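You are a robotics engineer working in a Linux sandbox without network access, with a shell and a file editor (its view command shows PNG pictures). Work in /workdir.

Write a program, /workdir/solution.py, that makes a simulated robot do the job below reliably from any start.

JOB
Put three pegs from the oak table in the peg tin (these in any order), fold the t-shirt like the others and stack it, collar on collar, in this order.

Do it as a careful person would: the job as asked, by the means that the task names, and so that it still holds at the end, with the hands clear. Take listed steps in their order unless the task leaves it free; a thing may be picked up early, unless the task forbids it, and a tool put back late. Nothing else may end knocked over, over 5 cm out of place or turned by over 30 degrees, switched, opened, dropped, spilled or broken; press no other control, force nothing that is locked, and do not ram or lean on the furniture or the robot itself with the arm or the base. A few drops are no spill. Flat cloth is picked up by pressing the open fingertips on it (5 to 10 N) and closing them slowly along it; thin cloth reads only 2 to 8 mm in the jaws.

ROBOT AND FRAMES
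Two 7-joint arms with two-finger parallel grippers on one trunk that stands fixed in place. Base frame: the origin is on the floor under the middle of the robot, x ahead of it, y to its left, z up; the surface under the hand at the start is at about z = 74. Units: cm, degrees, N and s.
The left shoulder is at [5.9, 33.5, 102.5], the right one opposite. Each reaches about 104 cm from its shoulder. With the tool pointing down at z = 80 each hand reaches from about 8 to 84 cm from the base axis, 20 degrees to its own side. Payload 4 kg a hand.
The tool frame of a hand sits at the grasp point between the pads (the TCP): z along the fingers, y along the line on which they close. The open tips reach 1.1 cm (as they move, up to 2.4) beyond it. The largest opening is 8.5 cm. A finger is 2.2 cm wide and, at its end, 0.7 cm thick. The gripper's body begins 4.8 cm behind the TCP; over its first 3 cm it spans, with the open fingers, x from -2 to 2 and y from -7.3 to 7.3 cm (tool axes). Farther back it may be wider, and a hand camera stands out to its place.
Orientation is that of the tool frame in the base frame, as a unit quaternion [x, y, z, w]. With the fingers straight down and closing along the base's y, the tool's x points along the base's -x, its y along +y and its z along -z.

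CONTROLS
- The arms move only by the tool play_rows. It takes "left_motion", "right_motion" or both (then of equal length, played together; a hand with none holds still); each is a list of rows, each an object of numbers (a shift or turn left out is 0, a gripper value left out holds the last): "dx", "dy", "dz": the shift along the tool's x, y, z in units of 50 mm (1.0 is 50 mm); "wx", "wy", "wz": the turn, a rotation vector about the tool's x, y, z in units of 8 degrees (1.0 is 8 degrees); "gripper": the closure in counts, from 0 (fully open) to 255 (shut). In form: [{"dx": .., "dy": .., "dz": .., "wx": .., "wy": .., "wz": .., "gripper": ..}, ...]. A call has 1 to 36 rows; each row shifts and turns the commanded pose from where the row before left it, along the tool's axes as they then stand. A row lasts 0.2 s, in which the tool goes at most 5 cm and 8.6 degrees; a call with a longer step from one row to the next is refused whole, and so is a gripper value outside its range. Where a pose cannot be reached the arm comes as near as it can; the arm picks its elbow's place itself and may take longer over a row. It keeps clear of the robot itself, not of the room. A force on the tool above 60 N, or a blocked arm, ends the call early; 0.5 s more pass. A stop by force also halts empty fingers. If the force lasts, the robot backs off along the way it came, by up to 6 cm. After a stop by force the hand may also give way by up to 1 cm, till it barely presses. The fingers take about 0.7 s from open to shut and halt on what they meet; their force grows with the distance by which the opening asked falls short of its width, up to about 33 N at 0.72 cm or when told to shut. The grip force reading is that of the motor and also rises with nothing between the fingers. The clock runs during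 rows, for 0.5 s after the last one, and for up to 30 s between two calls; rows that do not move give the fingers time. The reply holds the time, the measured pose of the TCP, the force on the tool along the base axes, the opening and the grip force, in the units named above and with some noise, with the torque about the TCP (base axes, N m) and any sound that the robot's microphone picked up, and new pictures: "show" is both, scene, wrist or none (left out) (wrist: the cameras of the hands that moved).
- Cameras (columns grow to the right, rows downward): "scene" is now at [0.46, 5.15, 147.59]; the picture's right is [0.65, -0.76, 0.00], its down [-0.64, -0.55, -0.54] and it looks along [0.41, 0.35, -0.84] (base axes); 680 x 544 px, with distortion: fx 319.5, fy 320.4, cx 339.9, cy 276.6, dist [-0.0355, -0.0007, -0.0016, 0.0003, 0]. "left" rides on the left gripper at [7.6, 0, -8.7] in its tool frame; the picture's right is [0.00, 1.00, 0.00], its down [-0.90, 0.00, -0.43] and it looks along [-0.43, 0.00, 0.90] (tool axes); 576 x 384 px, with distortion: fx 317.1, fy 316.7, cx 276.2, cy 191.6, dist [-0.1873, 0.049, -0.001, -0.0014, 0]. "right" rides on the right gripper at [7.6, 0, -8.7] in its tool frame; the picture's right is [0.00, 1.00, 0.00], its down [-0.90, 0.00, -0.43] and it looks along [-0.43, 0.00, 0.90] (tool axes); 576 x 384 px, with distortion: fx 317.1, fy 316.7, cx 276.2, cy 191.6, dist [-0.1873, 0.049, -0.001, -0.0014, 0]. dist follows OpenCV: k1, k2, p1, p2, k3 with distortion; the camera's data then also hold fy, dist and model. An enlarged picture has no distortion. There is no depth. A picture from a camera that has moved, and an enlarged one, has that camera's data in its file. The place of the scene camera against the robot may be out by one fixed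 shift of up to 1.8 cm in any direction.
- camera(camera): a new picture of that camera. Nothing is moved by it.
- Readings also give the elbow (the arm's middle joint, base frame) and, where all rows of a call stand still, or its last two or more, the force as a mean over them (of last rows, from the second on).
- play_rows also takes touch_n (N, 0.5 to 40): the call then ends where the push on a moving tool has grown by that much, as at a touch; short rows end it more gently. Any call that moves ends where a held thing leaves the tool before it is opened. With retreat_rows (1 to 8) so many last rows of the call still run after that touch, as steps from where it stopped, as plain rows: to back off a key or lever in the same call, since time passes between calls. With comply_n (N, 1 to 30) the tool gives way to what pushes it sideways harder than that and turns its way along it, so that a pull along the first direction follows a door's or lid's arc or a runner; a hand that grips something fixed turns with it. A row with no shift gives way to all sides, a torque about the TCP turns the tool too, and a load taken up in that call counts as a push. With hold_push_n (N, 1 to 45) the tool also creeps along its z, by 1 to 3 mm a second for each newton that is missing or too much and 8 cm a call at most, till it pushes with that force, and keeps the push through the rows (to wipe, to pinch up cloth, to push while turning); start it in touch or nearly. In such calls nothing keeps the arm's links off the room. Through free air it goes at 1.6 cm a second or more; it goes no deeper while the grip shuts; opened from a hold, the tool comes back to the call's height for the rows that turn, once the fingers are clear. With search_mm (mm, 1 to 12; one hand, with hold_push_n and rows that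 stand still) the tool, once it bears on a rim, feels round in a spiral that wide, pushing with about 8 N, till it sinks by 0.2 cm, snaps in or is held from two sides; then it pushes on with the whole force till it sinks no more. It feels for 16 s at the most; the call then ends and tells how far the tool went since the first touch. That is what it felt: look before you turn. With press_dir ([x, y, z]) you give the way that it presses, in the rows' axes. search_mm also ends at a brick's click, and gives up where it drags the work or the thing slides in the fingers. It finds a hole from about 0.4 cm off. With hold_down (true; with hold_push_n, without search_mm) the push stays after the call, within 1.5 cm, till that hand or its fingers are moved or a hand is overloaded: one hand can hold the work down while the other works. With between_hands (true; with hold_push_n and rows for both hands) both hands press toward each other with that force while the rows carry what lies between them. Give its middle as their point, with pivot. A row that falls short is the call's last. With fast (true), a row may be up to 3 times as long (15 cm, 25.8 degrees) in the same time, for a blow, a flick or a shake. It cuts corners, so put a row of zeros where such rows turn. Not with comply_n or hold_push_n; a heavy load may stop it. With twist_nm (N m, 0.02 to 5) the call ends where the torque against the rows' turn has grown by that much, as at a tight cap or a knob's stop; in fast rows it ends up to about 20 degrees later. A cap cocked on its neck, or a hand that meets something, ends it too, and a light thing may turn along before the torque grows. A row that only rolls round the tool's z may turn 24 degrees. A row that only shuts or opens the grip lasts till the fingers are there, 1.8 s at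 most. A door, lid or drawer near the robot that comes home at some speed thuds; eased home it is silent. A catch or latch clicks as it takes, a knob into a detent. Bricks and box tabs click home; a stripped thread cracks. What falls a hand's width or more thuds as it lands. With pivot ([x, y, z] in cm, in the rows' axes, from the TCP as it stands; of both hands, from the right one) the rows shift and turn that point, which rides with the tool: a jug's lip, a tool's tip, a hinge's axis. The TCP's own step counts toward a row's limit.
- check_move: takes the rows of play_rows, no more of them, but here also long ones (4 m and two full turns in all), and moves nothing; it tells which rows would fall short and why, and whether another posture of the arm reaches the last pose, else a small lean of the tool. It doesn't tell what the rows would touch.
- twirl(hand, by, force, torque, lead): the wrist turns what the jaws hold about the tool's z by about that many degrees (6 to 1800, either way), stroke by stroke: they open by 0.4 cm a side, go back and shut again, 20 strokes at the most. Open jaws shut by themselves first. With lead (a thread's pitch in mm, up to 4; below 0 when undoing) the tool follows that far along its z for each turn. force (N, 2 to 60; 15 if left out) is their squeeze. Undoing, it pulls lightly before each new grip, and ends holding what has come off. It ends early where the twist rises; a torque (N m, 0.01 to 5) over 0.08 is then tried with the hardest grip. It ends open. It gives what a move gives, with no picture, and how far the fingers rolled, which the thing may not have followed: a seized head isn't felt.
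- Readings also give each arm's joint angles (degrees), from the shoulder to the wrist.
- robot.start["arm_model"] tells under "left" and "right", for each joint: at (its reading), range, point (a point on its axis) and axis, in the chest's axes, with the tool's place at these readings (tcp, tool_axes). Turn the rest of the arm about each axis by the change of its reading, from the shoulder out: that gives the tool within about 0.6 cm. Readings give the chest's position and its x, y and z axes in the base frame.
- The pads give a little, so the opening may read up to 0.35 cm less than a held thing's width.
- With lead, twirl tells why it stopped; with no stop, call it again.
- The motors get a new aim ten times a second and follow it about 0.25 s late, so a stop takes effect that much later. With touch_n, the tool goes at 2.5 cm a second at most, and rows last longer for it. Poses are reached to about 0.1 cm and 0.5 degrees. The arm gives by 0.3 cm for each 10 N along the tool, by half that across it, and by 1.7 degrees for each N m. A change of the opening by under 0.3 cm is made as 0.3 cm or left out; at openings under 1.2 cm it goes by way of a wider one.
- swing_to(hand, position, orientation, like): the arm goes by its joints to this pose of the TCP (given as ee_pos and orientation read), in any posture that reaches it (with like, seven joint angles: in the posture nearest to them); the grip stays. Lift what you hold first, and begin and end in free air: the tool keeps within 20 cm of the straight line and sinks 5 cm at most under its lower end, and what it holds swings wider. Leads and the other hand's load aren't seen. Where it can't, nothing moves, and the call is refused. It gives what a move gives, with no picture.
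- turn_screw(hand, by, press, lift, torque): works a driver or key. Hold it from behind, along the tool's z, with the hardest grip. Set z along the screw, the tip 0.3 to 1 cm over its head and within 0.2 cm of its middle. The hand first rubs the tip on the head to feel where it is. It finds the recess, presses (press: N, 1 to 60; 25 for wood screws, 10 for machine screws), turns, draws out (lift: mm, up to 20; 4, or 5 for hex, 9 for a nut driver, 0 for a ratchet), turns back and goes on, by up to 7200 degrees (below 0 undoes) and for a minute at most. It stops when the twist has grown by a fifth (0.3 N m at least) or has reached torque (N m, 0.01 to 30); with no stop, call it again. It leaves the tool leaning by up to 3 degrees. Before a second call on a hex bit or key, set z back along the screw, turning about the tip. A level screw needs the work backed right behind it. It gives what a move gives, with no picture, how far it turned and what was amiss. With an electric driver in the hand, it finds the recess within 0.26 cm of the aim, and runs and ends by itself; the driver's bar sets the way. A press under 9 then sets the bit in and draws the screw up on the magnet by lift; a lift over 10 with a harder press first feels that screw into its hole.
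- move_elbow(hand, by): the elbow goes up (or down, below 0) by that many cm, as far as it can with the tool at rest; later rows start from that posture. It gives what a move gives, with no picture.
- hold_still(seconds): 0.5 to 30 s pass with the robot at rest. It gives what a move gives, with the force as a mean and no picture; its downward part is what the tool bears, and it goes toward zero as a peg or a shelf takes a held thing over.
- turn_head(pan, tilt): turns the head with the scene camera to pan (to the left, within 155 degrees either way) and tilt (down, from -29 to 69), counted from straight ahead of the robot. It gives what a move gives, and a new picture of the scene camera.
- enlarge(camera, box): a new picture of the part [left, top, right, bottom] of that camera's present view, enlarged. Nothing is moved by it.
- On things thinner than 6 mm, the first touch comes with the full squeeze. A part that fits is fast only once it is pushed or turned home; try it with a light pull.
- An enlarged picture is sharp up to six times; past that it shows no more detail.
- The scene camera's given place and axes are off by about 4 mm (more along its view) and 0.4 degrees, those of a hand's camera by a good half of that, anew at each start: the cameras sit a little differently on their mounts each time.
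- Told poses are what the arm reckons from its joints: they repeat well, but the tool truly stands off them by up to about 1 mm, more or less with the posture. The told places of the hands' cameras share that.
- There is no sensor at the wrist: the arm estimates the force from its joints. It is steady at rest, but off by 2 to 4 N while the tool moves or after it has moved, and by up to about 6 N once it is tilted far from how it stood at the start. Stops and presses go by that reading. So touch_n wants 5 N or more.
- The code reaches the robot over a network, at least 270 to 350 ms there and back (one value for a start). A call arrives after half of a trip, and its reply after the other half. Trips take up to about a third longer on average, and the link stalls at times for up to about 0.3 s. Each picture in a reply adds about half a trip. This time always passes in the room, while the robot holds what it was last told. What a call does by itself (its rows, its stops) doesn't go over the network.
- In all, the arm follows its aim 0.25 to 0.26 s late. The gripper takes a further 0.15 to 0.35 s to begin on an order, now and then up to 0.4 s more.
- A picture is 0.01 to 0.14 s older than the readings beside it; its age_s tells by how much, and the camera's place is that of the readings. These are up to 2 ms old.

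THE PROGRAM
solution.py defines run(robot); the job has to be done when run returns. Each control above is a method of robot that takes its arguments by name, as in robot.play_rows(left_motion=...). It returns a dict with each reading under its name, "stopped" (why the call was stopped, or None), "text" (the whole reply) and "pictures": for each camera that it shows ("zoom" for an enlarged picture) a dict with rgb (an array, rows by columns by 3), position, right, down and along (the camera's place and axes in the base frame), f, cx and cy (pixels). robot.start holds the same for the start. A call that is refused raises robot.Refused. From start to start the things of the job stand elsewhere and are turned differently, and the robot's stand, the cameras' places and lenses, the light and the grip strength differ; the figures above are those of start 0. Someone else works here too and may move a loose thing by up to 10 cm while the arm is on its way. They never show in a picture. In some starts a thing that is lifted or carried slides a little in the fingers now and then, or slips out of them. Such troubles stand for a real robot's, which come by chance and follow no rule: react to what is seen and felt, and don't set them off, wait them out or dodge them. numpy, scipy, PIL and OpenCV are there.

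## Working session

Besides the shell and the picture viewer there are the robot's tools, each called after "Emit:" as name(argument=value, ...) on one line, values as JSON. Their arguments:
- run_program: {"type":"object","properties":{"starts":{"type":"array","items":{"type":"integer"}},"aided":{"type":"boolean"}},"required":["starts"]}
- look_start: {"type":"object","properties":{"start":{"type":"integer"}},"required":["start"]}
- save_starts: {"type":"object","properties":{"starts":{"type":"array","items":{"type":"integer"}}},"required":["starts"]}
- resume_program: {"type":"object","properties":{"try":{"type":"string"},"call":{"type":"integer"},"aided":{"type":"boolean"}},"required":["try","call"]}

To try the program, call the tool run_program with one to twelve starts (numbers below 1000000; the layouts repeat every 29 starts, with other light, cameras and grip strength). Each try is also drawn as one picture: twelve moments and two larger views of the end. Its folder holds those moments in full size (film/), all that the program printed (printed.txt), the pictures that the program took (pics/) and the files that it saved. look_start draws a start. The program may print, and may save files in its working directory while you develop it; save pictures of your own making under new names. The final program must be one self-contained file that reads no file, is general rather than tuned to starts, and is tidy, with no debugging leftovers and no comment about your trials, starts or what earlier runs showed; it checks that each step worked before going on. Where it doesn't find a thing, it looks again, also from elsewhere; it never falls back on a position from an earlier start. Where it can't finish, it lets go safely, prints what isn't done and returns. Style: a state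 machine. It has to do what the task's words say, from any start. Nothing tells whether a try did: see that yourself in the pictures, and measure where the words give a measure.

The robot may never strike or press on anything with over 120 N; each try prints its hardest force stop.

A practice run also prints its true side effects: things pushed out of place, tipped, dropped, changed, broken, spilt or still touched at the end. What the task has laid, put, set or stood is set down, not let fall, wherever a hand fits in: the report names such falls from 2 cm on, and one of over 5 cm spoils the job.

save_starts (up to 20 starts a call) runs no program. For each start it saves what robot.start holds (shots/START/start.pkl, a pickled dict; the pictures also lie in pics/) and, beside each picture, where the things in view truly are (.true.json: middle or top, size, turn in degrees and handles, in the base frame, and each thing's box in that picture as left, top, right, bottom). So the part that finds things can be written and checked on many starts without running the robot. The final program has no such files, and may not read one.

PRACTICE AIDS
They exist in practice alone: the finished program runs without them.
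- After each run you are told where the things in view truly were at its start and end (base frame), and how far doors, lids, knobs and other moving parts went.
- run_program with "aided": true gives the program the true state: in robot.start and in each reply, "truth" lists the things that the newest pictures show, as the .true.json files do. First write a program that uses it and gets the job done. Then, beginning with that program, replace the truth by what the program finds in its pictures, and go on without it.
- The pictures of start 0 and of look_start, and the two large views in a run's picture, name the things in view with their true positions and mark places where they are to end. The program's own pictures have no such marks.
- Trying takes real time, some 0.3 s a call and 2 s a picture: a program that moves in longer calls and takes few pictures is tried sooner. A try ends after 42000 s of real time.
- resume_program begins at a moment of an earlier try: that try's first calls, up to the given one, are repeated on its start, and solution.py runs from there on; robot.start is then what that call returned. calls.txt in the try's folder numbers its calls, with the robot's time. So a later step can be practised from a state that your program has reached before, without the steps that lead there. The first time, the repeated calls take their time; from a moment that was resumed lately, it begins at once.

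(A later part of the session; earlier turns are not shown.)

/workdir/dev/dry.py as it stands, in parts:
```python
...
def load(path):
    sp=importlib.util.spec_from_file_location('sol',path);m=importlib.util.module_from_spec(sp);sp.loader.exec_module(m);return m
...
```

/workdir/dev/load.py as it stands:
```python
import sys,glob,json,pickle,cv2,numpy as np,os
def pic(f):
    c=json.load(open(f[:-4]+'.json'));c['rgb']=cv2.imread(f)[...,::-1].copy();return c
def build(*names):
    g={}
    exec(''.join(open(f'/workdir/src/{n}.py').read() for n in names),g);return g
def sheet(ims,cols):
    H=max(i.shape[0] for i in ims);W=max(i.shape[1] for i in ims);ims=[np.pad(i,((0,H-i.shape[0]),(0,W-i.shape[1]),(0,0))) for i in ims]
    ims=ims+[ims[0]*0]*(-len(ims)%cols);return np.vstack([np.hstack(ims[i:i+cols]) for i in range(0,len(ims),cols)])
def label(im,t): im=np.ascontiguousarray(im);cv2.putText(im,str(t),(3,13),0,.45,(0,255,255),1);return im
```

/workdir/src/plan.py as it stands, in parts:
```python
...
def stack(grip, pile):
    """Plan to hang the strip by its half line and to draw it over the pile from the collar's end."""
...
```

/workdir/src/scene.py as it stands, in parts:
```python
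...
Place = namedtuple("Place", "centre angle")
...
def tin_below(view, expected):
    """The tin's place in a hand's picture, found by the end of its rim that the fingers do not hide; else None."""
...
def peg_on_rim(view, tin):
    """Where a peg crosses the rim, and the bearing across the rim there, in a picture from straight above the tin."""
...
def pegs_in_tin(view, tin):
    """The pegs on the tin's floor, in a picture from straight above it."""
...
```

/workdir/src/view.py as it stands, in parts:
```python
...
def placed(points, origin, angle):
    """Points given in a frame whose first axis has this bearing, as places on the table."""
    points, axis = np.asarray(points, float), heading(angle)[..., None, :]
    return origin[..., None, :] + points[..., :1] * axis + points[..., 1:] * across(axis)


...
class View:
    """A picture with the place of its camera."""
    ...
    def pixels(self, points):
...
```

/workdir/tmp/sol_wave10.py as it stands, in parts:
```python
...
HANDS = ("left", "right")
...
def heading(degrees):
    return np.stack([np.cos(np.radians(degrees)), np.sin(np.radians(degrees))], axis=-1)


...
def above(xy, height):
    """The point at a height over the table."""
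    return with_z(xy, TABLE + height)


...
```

Emit:
run_program(starts=[0,2,9,13,16,18,22,23], aided=true)

```text
start 0: the program ran to its end; ended at 386 s after 143 calls; force stops 0; side effects: dolly peg was dropped, not set down; peg was let fall 5 cm into its place; picture: runs/026_start0/film.png
truly, at the start (base frame, cm): peg middle [63.9, 52.8, 74.8], turned -8.0 degrees; dolly tin top [30.6, 2.0, 74.4], turned -85.0 degrees; peg middle [39.4, 29.0, 74.8], turned 79.0 degrees; peg middle [30.6, 27.2, 74.8], turned 119.0 degrees; white t-shirt middle [50.5, 38.8, 77.3], its own corners (two of the hem, then the upper outer ends) [[47.5, 39.7, 77.3], [50.2, 35.4, 74.1], [53.0, 44.8, 74.1], [55.0, 27.5, 74.1]], the middle of its top edge [55.6, 36.7, 74.1], 18% lying open; peg tin middle [30.6, 2.0, 76.2], turned -85.0 degrees; folded white t-shirt middle [53.3, 4.1, 77.1], turned -91.0 degrees; folded white t-shirt middle [54.2, 4.3, 75.0], turned -94.0 degrees
truly, at the end (base frame, cm): peg middle [31.3, 1.4, 75.2], turned -86.0 degrees; dolly tin top [30.9, 2.0, 74.4], turned -85.0 degrees; peg middle [33.9, 1.9, 75.2], turned 94.0 degrees; peg middle [28.7, 1.3, 75.2], turned -82.0 degrees; white t-shirt middle [50.5, 38.8, 77.3], its own corners (two of the hem, then the upper outer ends) [[47.5, 39.7, 77.3], [50.2, 35.4, 74.1], [53.0, 44.8, 74.1], [55.0, 27.5, 74.1]], the middle of its top edge [55.6, 36.7, 74.1], 18% lying open
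move_peg: DROP side [ 0.2 -2.4] -44 with 0 in
  take [-1.  -1.3] -15 0.4
  taken
move_peg: DROP end [-10.5  -0.2] 24 with 1 in
move_peg: DROP in [-1.2 -1.2] 20 with 2 in
  take [-2.5 -0.3] 25 0.4
  taken
pegs 3 tries 1

start 2: the program ran to its end; ended at 278 s after 119 calls; force stops 0; side effects: dolly peg was dropped, not set down; peg was let fall 7 cm into its place; picture: runs/026_start2/film.png
truly, at the start (base frame, cm): peg middle [31.4, -27.2, 74.8], turned 61.0 degrees; dolly tin top [38.4, -56.4, 74.4], turned 85.0 degrees; peg middle [38.7, 6.3, 74.8], turned -65.0 degrees; peg middle [52.1, -31.5, 74.8], turned -160.0 degrees; white t-shirt middle [56.5, -12.3, 77.3], its own corners (two of the hem, then the upper outer ends) [[53.8, -10.7, 77.3], [55.4, -15.6, 74.1], [60.4, -7.1, 74.1], [58.2, -24.4, 74.1]], the middle of its top edge [61.0, -15.5, 74.1], 18% lying open; peg tin middle [38.4, -56.4, 76.2], turned 85.0 degrees; folded white t-shirt middle [60.8, -52.9, 77.1], turned -78.0 degrees; folded white t-shirt middle [61.9, -51.6, 75.0], turned -80.0 degrees
truly, at the end (base frame, cm): peg middle [39.7, -55.7, 75.2], turned 92.0 degrees; dolly tin top [38.6, -56.3, 74.4], turned 85.0 degrees; peg middle [41.7, -56.1, 75.2], turned 91.0 degrees; peg middle [39.5, -24.2, 74.8], turned 61.0 degrees; white t-shirt middle [56.5, -12.3, 77.3], its own corners (two of the hem, then the upper outer ends) [[53.8, -10.7, 77.3], [55.4, -15.6, 74.1], [60.4, -7.1, 74.1], [58.2, -24.4, 74.1]], the middle of its top edge [61.0, -15.5, 74.1], 18% lying open; peg tin middle [38.6, -56.3, 76.2], turned 85.0 degrees
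move_peg: DROP end [6.3 2.2] -6 with 0 in
  take [6.7 2.4] 4 4.5
  taken
move_peg: DROP in [0.  0.2] 7 with 1 in
  take [-0.5  1.3] -25 0.4
check_tin: the jaws missed the peg
  take [0.5 0. ] 5 0.4
check_tin: the jaws missed the peg
  take [ 0.5 -0.2] 0 0.4
check_tin: the jaws missed the peg
move_peg: the jaws missed the peg
pegs 3 tries 1

start 9: the program ran to its end; ended at 585 s after 232 calls; force stops 0; side effects: none; picture: runs/026_start9/film.png
truly, at the start (base frame, cm): peg middle [39.5, -18.8, 74.8], turned -175.0 degrees; dolly tin top [65.4, -25.3, 74.4], turned 167.0 degrees; peg middle [27.5, -23.4, 74.8], turned -39.0 degrees; peg middle [61.8, 20.3, 74.8], turned -114.0 degrees; white t-shirt middle [54.2, 0.9, 77.3], its own corners (two of the hem, then the upper outer ends) [[51.1, 1.6, 77.3], [54.1, -2.6, 74.1], [56.2, 7.1, 74.1], [59.5, -10.1, 74.1]], the middle of its top edge [59.4, -0.8, 74.1], 18% lying open; peg tin middle [65.4, -25.3, 76.2], turned 167.0 degrees; folded white t-shirt middle [58.7, -46.0, 77.1], turned -94.0 degrees; folded white t-shirt middle [59.6, -46.1, 75.0], turned -97.0 degrees
truly, at the end (base frame, cm): peg middle [64.8, -27.2, 75.2], turned -150.0 degrees; dolly tin top [63.5, -25.0, 74.4], turned -150.0 degrees; peg middle [62.4, -21.6, 75.2], turned -147.0 degrees; peg middle [63.5, -24.8, 75.2], turned -150.0 degrees; white t-shirt middle [54.2, 0.9, 77.3], its own corners (two of the hem, then the upper outer ends) [[51.1, 1.6, 77.3], [54.1, -2.6, 74.1], [56.2, 7.1, 74.1], [59.5, -10.1, 74.1]], the middle of its top edge [59.4, -0.8, 74.1], 18% lying open
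move_peg: DROP end [8.2 0.1] 2 with 0 in
move_peg: DROP in [ 0.1 -1.9] -6 with 1 in
  free [ 60.2 -16.5] tin [ 65.5 -24.8]
move_peg: a finger came down on the tin
  free [ 60.2 -16.5] tin [ 65.5 -24.8]
move_peg: a finger came down on the tin
  free [ 60.2 -16.5] tin [ 65.5 -24.8]
move_peg: a finger came down on the tin
move_peg: a finger came down on something
move_peg: the jaws missed the peg
  take [-1.5  1. ] 28 0.4
  taken
move_peg: the jaws missed the peg
move_peg: DROP end [-10.5  -0.6] -16 with 2 in
  free [ 74.5 -18.2] tin [ 63.8 -25.2]
  slid [-6.8  1.2]
pegs 3 tries 2

start 13: the program ran to its end; ended at 446 s after 165 calls; force stops 0; side effects: dolly peg was dropped, not set down; dolly peg was dropped, not set down; peg was let fall 7 cm into its place; peg was let fall 8 cm into its place; picture: runs/026_start13/film.png
truly, at the start (base frame, cm): peg middle [35.4, 15.8, 74.8], turned 100.0 degrees; dolly tin top [34.1, -14.4, 74.4], turned -60.0 degrees; peg middle [53.0, 28.4, 74.8], turned -128.0 degrees; peg middle [53.1, -9.4, 74.8], turned -173.0 degrees; white t-shirt middle [52.2, 11.6, 77.3], its own corners (two of the hem, then the upper outer ends) [[49.2, 12.5, 77.3], [51.9, 8.2, 74.1], [54.6, 17.7, 74.1], [56.9, 0.4, 74.1]], the middle of its top edge [57.4, 9.6, 74.1], 18% lying open; peg tin middle [34.1, -14.4, 76.2], turned -60.0 degrees; folded white t-shirt middle [56.8, -31.2, 77.1], turned -87.0 degrees; folded white t-shirt middle [57.9, -30.6, 75.0], turned -89.0 degrees
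truly, at the end (base frame, cm): peg middle [34.7, -14.2, 75.2], turned -57.0 degrees; dolly tin top [34.2, -14.3, 74.4], turned -60.0 degrees; peg middle [33.7, -15.6, 75.2], turned 123.0 degrees; peg middle [31.6, -16.7, 75.2], turned 123.0 degrees; white t-shirt middle [52.2, 11.6, 77.3], its own corners (two of the hem, then the upper outer ends) [[49.2, 12.5, 77.3], [51.9, 8.2, 74.1], [54.6, 17.7, 74.1], [56.9, 0.4, 74.1]], the middle of its top edge [57.4, 9.6, 74.1], 18% lying open
move_peg: DROP in [0.3 1.5] -16 with 0 in
  take [1.5 1.5] -15 0.4
  taken
move_peg: DROP in [-0.4  0.4] -3 with 1 in
  take [-1.  -0.8] -16 0.4
check_tin: the jaws missed the peg
  take [-1.   0.5] -15 0.4
check_tin: the jaws missed the peg
  take [1.5 0.3] -15 0.4
check_tin: the jaws missed the peg
move_peg: DROP in [0.2 1.1] -17 with 2 in
  take [-1.   3.3] 6 0.4
check_tin: a finger came down on something
  take [1. 1.] -9 0.4
check_tin: the jaws missed the peg
  take [1. 1.] -9 0.4
check_tin: the jaws missed the peg
pegs 3 tries 0

start 16: the program ran to its end; ended at 468 s after 184 calls; force stops 0; side effects: dolly peg was dropped, not set down; peg was let fall 6 cm into its place; picture: runs/026_start16/film.png
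truly, at the start (base frame, cm): peg middle [29.5, -3.0, 74.8], turned -142.0 degrees; dolly tin top [31.2, -23.8, 74.4], turned -98.0 degrees; peg middle [48.3, -13.4, 74.8], turned 93.0 degrees; peg middle [46.9, 28.9, 74.8], turned -153.0 degrees; white t-shirt middle [50.5, 8.8, 77.3], its own corners (two of the hem, then the upper outer ends) [[47.5, 9.8, 77.3], [50.2, 5.4, 74.1], [53.0, 14.9, 74.1], [55.0, -2.5, 74.1]], the middle of its top edge [55.6, 6.7, 74.1], 18% lying open; peg tin middle [31.2, -23.8, 76.2], turned -98.0 degrees; folded white t-shirt middle [56.0, -33.1, 77.1], turned -102.0 degrees; folded white t-shirt middle [57.0, -33.4, 75.0], turned -105.0 degrees
truly, at the end (base frame, cm): peg middle [31.9, -26.3, 75.2], turned -80.0 degrees; dolly tin top [31.5, -23.8, 74.4], turned -98.0 degrees; peg middle [29.4, -24.3, 75.2], turned -89.0 degrees; peg middle [35.4, -22.6, 75.2], turned 83.0 degrees; white t-shirt middle [50.5, 8.8, 77.3], its own corners (two of the hem, then the upper outer ends) [[47.5, 9.8, 77.3], [50.2, 5.4, 74.1], [53.0, 14.9, 74.1], [55.0, -2.5, 74.1]], the middle of its top edge [55.6, 6.7, 74.1], 18% lying open
move_peg: DROP end [-6.3 -1.1] 21 with 0 in
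  take [-6.8 -1.1] -1 4.5
  taken
move_peg: DROP end [ 6.  -2.4] 24 with 1 in
  take [ 6.9 -1.6] -2 4.5
  taken
move_peg: DROP in [ 0.1 -2.1] 0 with 2 in
  take [ 2.3 -4.3] -88 4.5
check_tin: the jaws missed the peg
  take [ 2.  -4.3] -87 4.5
check_tin: the jaws missed the peg
  take [ 1.9 -4.3] -87 4.5
check_tin: the jaws missed the peg
  take [ 1.5 -4.3] 90 4.5
check_tin: the jaws missed the peg
  take [ 1.5 -4.3] 90 4.5
check_tin: the jaws missed the peg
  take [ 1.5 -4.4] -89 4.5
check_tin: the jaws missed the peg
Not done: only 2 of the three pegs are in the tin.
Not done: the t-shirt is not folded neatly on the pile.

start 18: the program ran to its end; ended at 519 s after 204 calls; force stops 0; side effects: dolly peg was dropped, not set down; peg was let fall 8 cm into its place; picture: runs/026_start18/film.png
truly, at the start (base frame, cm): peg middle [75.1, 17.8, 74.8], turned 36.0 degrees; dolly tin top [74.8, 41.7, 74.4], turned 57.0 degrees; peg middle [86.8, -8.1, 74.8], turned -170.0 degrees; peg middle [55.6, -21.2, 74.8], turned -130.0 degrees; white t-shirt middle [64.3, -6.8, 77.3], its own corners (two of the hem, then the upper outer ends) [[67.2, -8.1, 77.3], [65.0, -3.4, 74.1], [61.1, -12.5, 74.1], [61.2, 5.0, 74.1]], the middle of its top edge [59.4, -4.1, 74.1], 18% lying open; folded white t-shirt middle [47.7, 35.6, 77.1], turned 115.0 degrees; folded white t-shirt middle [47.0, 34.7, 75.0], turned 112.0 degrees
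truly, at the end (base frame, cm): peg middle [74.6, 41.7, 75.2], turned -123.0 degrees; dolly tin top [74.6, 41.7, 74.4], turned 56.0 degrees; peg middle [71.8, 42.9, 75.2], turned -123.0 degrees; peg middle [76.1, 38.6, 75.2], turned 54.0 degrees; white t-shirt middle [64.3, -6.8, 77.3], its own corners (two of the hem, then the upper outer ends) [[67.2, -8.1, 77.3], [65.0, -3.4, 74.1], [61.1, -12.5, 74.1], [61.2, 5.0, 74.1]], the middle of its top edge [59.4, -4.1, 74.1], 18% lying open
move_peg: DROP side [ 1.3 -4.1] 60 with 0 in
  take [-2.5  0. ] 53 0.4
  taken
move_peg: the jaws missed the peg
move_peg: DROP end [-6.1 -2.3] -11 with 1 in
  take [-2.  -2.5] -12 0.4
check_tin: the jaws missed the peg
  take [-5.9 -2.8] 32 4.5
check_tin: the jaws missed the peg
  take [-0.   0.2] -17 0.4
  taken
move_peg: DROP end [ 5.7 -0.3] -5 with 2 in
  take [ 7.  -0.3] -1 4.5
  taken
pegs 3 tries 1

start 22: the program ran to its end; ended at 474 s after 180 calls; force stops 0; side effects: dolly peg was dropped, not set down; peg was let fall 8 cm into its place; picture: runs/026_start22/film.png
truly, at the start (base frame, cm): peg middle [74.2, 40.0, 74.8], turned 150.0 degrees; dolly tin top [49.7, 0.3, 74.4], turned 14.0 degrees; peg middle [42.6, 17.0, 74.8], turned -120.0 degrees; peg middle [73.9, 0.4, 74.8], turned 34.0 degrees; white t-shirt middle [65.1, 23.2, 77.3], its own corners (two of the hem, then the upper outer ends) [[62.0, 22.8, 77.3], [66.2, 19.9, 74.1], [65.0, 29.7, 74.1], [73.8, 14.7, 74.1]], the middle of its top edge [70.6, 23.4, 74.1], 18% lying open; peg tin middle [49.7, 0.3, 76.2], turned 14.0 degrees; folded white t-shirt middle [63.8, -27.1, 77.1], turned -93.0 degrees; folded white t-shirt middle [64.7, -27.1, 75.0], turned -96.0 degrees
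truly, at the end (base frame, cm): peg middle [49.4, 0.4, 75.2], turned 12.0 degrees; dolly tin top [49.5, 0.7, 74.4], turned 12.0 degrees; peg middle [49.9, -3.1, 75.2], turned -168.0 degrees; peg middle [49.9, 4.2, 75.2], turned 11.0 degrees; white t-shirt middle [65.1, 23.2, 77.3], its own corners (two of the hem, then the upper outer ends) [[62.0, 22.8, 77.3], [66.2, 19.9, 74.1], [65.0, 29.7, 74.1], [73.8, 14.7, 74.1]], the middle of its top edge [70.6, 23.4, 74.1], 18% lying open
move_peg: DROP end [7.  1.1] 3 with 0 in
  take [ 4.1 -4.4] -89 4.5
  taken
move_peg: the jaws missed the peg
move_peg: DROP in [1.4 0.5] 11 with 1 in
  take [1.  3.2] 2 0.4
check_tin: a finger came down on something
  take [1.  3.3] 1 0.4
check_tin: a finger came down on something
  take [1.  3.3] 2 0.4
check_tin: a finger came down on something
move_peg: DROP end [ 8.2 -1. ] 16 with 2 in
  free [63. -4.] tin [49.8  0.3]
  slid [-3.3  1.2]
pegs 3 tries 2

start 23: the program ran to its end; ended at 452 s after 182 calls; force stops 0; side effects: dolly peg was dropped, not set down; peg was let fall 7 cm into its place; picture: runs/026_start23/film.png
truly, at the start (base frame, cm): peg middle [63.9, 59.3, 74.8], turned -116.0 degrees; dolly tin top [55.9, 16.2, 74.4], turned 101.0 degrees; peg middle [75.0, 11.8, 74.8], turned -28.0 degrees; peg middle [46.9, 35.3, 74.8], turned -153.0 degrees; white t-shirt middle [66.0, 36.3, 77.3], its own corners (two of the hem, then the upper outer ends) [[63.3, 37.9, 77.3], [64.9, 33.0, 74.1], [69.9, 41.5, 74.1], [67.7, 24.2, 74.1]], the middle of its top edge [70.5, 33.1, 74.1], 19% lying open
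truly, at the end (base frame, cm): peg middle [58.7, 16.5, 75.2], turned 98.0 degrees; dolly tin top [56.5, 16.3, 74.4], turned 98.0 degrees; peg middle [52.7, 16.0, 75.2], turned 97.0 degrees; peg middle [64.7, 21.9, 74.8], turned -82.0 degrees; white t-shirt middle [66.0, 36.3, 77.3], its own corners (two of the hem, then the upper outer ends) [[63.3, 37.9, 77.3], [64.9, 33.0, 74.1], [69.9, 41.5, 74.1], [67.7, 24.2, 74.1]], the middle of its top edge [70.5, 33.1, 74.1], 19% lying open
move_peg: DROP end [6.9 1.8] -9 with 0 in
move_peg: DROP end [-6.   0.3] 2 with 1 in
  take [-5.8  3.4] -50 4.5
  taken
  take [ 1.5 -4.3] 90 4.5
check_tin: the jaws missed the peg
  take [ 3.4 -4.4] -89 4.5
check_tin: the jaws missed the peg
move_peg: DROP side [-0.6  7.8] 64 with 2 in
  take [ 2.4 -4.3] 89 4.5
check_tin: the jaws missed the peg
  take [ 2.4 -4.3] 89 4.5
check_tin: the jaws missed the peg
  take [ 2.3 -4.3] -90 4.5
check_tin: the jaws missed the peg
  take [ 0.8 -4.3] -90 4.5
check_tin: the jaws missed the peg
  take [ 2.4 -4.3] 89 4.5
check_tin: the jaws missed the peg
  take [ 0.8 -4.3] -90 4.5
check_tin: the jaws missed the peg
Not done: only 2 of the three pegs are in the tin.
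Not done: the t-shirt is not folded neatly on the pile.
```

```bash
cd /workdir && export OMP_NUM_THREADS=1 OPENBLAS_NUM_THREADS=1 && cat > dev/tins.py <<'EOF'
"""tins.py RUNS: every look into the tin, with what is found in it."""
from load import *
globals().update(build('arms','view','scene'))
ims=[];PX=int(os.environ.get('PX',10))
for d in sys.argv[1:]:
    for f in sorted(glob.glob(d+'/st*.pkl')):
        s=pickle.load(open(f,'rb'));k,p=list(s['pictures'].items())[0]
        if k not in HANDS or abs(s[k+'_ee_pos'][2]-100.2)>.7 or s[k+'_opening']<8: continue
        v=View(p);t0=Place(*s['job']['tin']);t=tin_below(v,t0)
        if t is None: print(f,'no tin');continue
        X,Y=np.meshgrid(np.arange(-10,10,1/PX),np.arange(-7,7,1/PX),indexing='ij');P=placed(np.stack([X,Y],-1).reshape(-1,2),*t).reshape(*X.shape,2)
        im=cv2.remap(v.rgb[...,::-1].copy(),v.pixels(above(P,4.5)).astype('f4'),None,cv2.INTER_LINEAR)
        px=lambda q:tuple(int(x) for x in ((placed([q-t.centre],np.zeros(2),-t.angle)[0]+[10,7])*PX)[::-1])
        r=peg_on_rim(v,t);pegs=pegs_in_tin(v,t)
        if r: cv2.circle(im,px(r.centre),8,(0,0,255),2)
        for q in pegs: cv2.line(im,px(q.centre-4*heading(q.angle)),px(q.centre+4*heading(q.angle)),(0,255,0),1)
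        cv2.circle(im,px(v.position[:2]),3,(255,255,255),-1)
        ims.append(label(im,f'{d.split("start")[1]} {f[-7:-4]} n{len(pegs)}'))
cv2.imwrite('tmp/a.png',sheet(ims,int(os.environ.get('COLS',14))));print(len(ims))
EOF
python3 dev/tins.py runs/026_*; grep -n "free_peg\|slide_tin" -A12 runs/026_start9/log.txt | cut -c1-150 | head -16
```

```text
74
81:== slide_tin
82-#63 play_rows13 ['fast'] t=174.7 real=216 r:[66.7, -20.4, 89.6] ln16 j3=-17 F[-0.3, 0.3, -2.0] o3.65 
83-#64 play_rows2 [] t=175.9 real=217 r:[65.5, -24.7, 83.0] ln15 j3=-11 F[-0.1, -0.2, -0.6] o3.65 
84-#65 camera
85-#66 play_rows3 [] t=179.1 real=220 r:[66.5, -19.8, 79.8] ln15 j3=-8 F[-0.5, -0.8, -1.3] o3.65 
86-#67 play_rows4 ['touch_n'] t=181.3 real=223 r:[66.5, -19.8, 77.8] ln15 j3=-8 F[0.8, 0.2, -0.8] o3.65 stopped in row 4 (right hand): the force on th
87:!! slide_tin: a finger came down on the tin
88-!! move_peg: a finger came down on the tin
89-== recover
90-#68 play_rows3 ['fast'] t=183.5 real=225 r:[66.4, -19.8, 97.9] ln16 j3=-16 F[1.0, -0.2, -1.0] o3.65 
91-#69 play_rows13 ['fast'] t=187.0 real=228 r:[20.2, -76.8, 104.2] ln16 j3=11 F[0.9, -0.6, -1.5] o3.65 
92-#70 enlarge
93-#71 play_rows13 ['fast'] t=192.0 real=234 r:[63.1, -25.2, 97.8] ln24 j3=-24 F[0.7, -0.7, -1.0] o8.51 
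94-#72 camera
95-   visible_pegs -> [[[60.2, -16.5], 50.0]] 2.4s
96-== move_peg
```

```bash
cd /workdir && ls && wc -l src/*.py && cat dev/tins.py && cat dev/drops.py
```

```text
__pycache__
dev
old10
old4
old5
old6
old7
old8
old9
pics
runs
shots
solution.py
src
start0
tmp
  334 src/arms.py
  658 src/job.py
  327 src/plan.py
  235 src/scene.py
  116 src/shirt.py
  119 src/view.py
 1789 total
"""tins.py RUNS: every look into the tin, with what is found in it."""
from load import *
globals().update(build('arms','view','scene'))
ims=[];PX=int(os.environ.get('PX',10))
for d in sys.argv[1:]:
    for f in sorted(glob.glob(d+'/st*.pkl')):
        s=pickle.load(open(f,'rb'));k,p=list(s['pictures'].items())[0]
        if k not in HANDS or abs(s[k+'_ee_pos'][2]-100.2)>.7 or s[k+'_opening']<8: continue
        v=View(p);t0=Place(*s['job']['tin']);t=tin_below(v,t0)
        if t is None: print(f,'no tin');continue
        X,Y=np.meshgrid(np.arange(-10,10,1/PX),np.arange(-7,7,1/PX),indexing='ij');P=placed(np.stack([X,Y],-1).reshape(-1,2),*t).reshape(*X.shape,2)
        im=cv2.remap(v.rgb[...,::-1].copy(),v.pixels(above(P,4.5)).astype('f4'),None,cv2.INTER_LINEAR)
        px=lambda q:tuple(int(x) for x in ((placed([q-t.centre],np.zeros(2),-t.angle)[0]+[10,7])*PX)[::-1])
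        r=peg_on_rim(v,t);pegs=pegs_in_tin(v,t)
        if r: cv2.circle(im,px(r.centre),8,(0,0,255),2)
        for q in pegs: cv2.line(im,px(q.centre-4*heading(q.angle)),px(q.centre+4*heading(q.angle)),(0,255,0),1)
        cv2.circle(im,px(v.position[:2]),3,(255,255,255),-1)
        ims.append(label(im,f'{d.split("start")[1]} {f[-7:-4]} n{len(pegs)}'))
cv2.imwrite('tmp/a.png',sheet(ims,int(os.environ.get('COLS',14))));print(len(ims))


# ---- development only: let pegs fall over the tin, and stop before the shirt
_rs=np.random.RandomState(int(abs(np.sum(0)))+0)
_move=Job.move_peg
_over=Job.over_tin
def _drop(self,hand,put):
    put=_over(self,hand,put)
    if not hasattr(self,'rs'):
        self.rs=np.random.RandomState(int(self.robot.start['pictures']['scene']['rgb'].astype(int).sum()%100000));self.dropped=set()
    if self.pegs_in in self.dropped: return put
    self.tin_picks=self.slides=self.peg_searches=self.peg_tries=0
    self.dropped.add(self.pegs_in);rs=self.rs;kind=rs.choice(['in','end','end','side'])
    off={'in':[rs.uniform(-1.5,1.5),rs.uniform(-2.5,2.5)],'end':[rs.choice([-1,1])*rs.uniform(4,10.5),rs.uniform(-2.5,2.5)],'side':[rs.uniform(-3,3),rs.choice([-1,1])*rs.uniform(2,8)]}[kind]
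    turn=rs.uniform(-25,25) if kind!='side' else rs.choice([-1,1])*rs.uniform(40,70)
    xy=placed([off],*self.tin)[0]
    if sample(depth(self.scene.top),xy)<9 or sample(depth(self.scene.cloth()),xy)>-6: off=list(-np.array(off));xy=placed([off],*self.tin)[0]
    if abs(put.yaw+turn-outward(hand,xy))>130: turn=-turn
    self.move([{hand:hold_posture(hand,above(xy,8.5),put.yaw+turn)}]);self.grip([hand],3);self.grip([hand],0)
    raise Trouble(f'DROP {kind} {np.round(off,1)} {turn:.0f} with {self.pegs_in} in')
Job.over_tin=_drop
_take=Job.take_from_tin
def take_from_tin(self,peg,height):
    print('  take',np.round(placed([peg.centre-self.tin.centre],np.zeros(2),-self.tin.angle)[0],1),round(wrap(peg.angle-self.tin.angle,180)),height);_take(self,peg,height);print('  taken')
Job.take_from_tin=take_from_tin
_free=Job.free_peg
def free_peg(self,*p):
    a=self.tin.centre;print('  free',p[0].centre.round(1),'tin',a.round(1));_free(self,*p);print('  slid',(self.tin.centre-a).round(1))
Job.free_peg=free_peg
def make_way(self): print('pegs',self.pegs_in,'tries',self.peg_tries);self.stacked=True
Job.make_way=make_way
```

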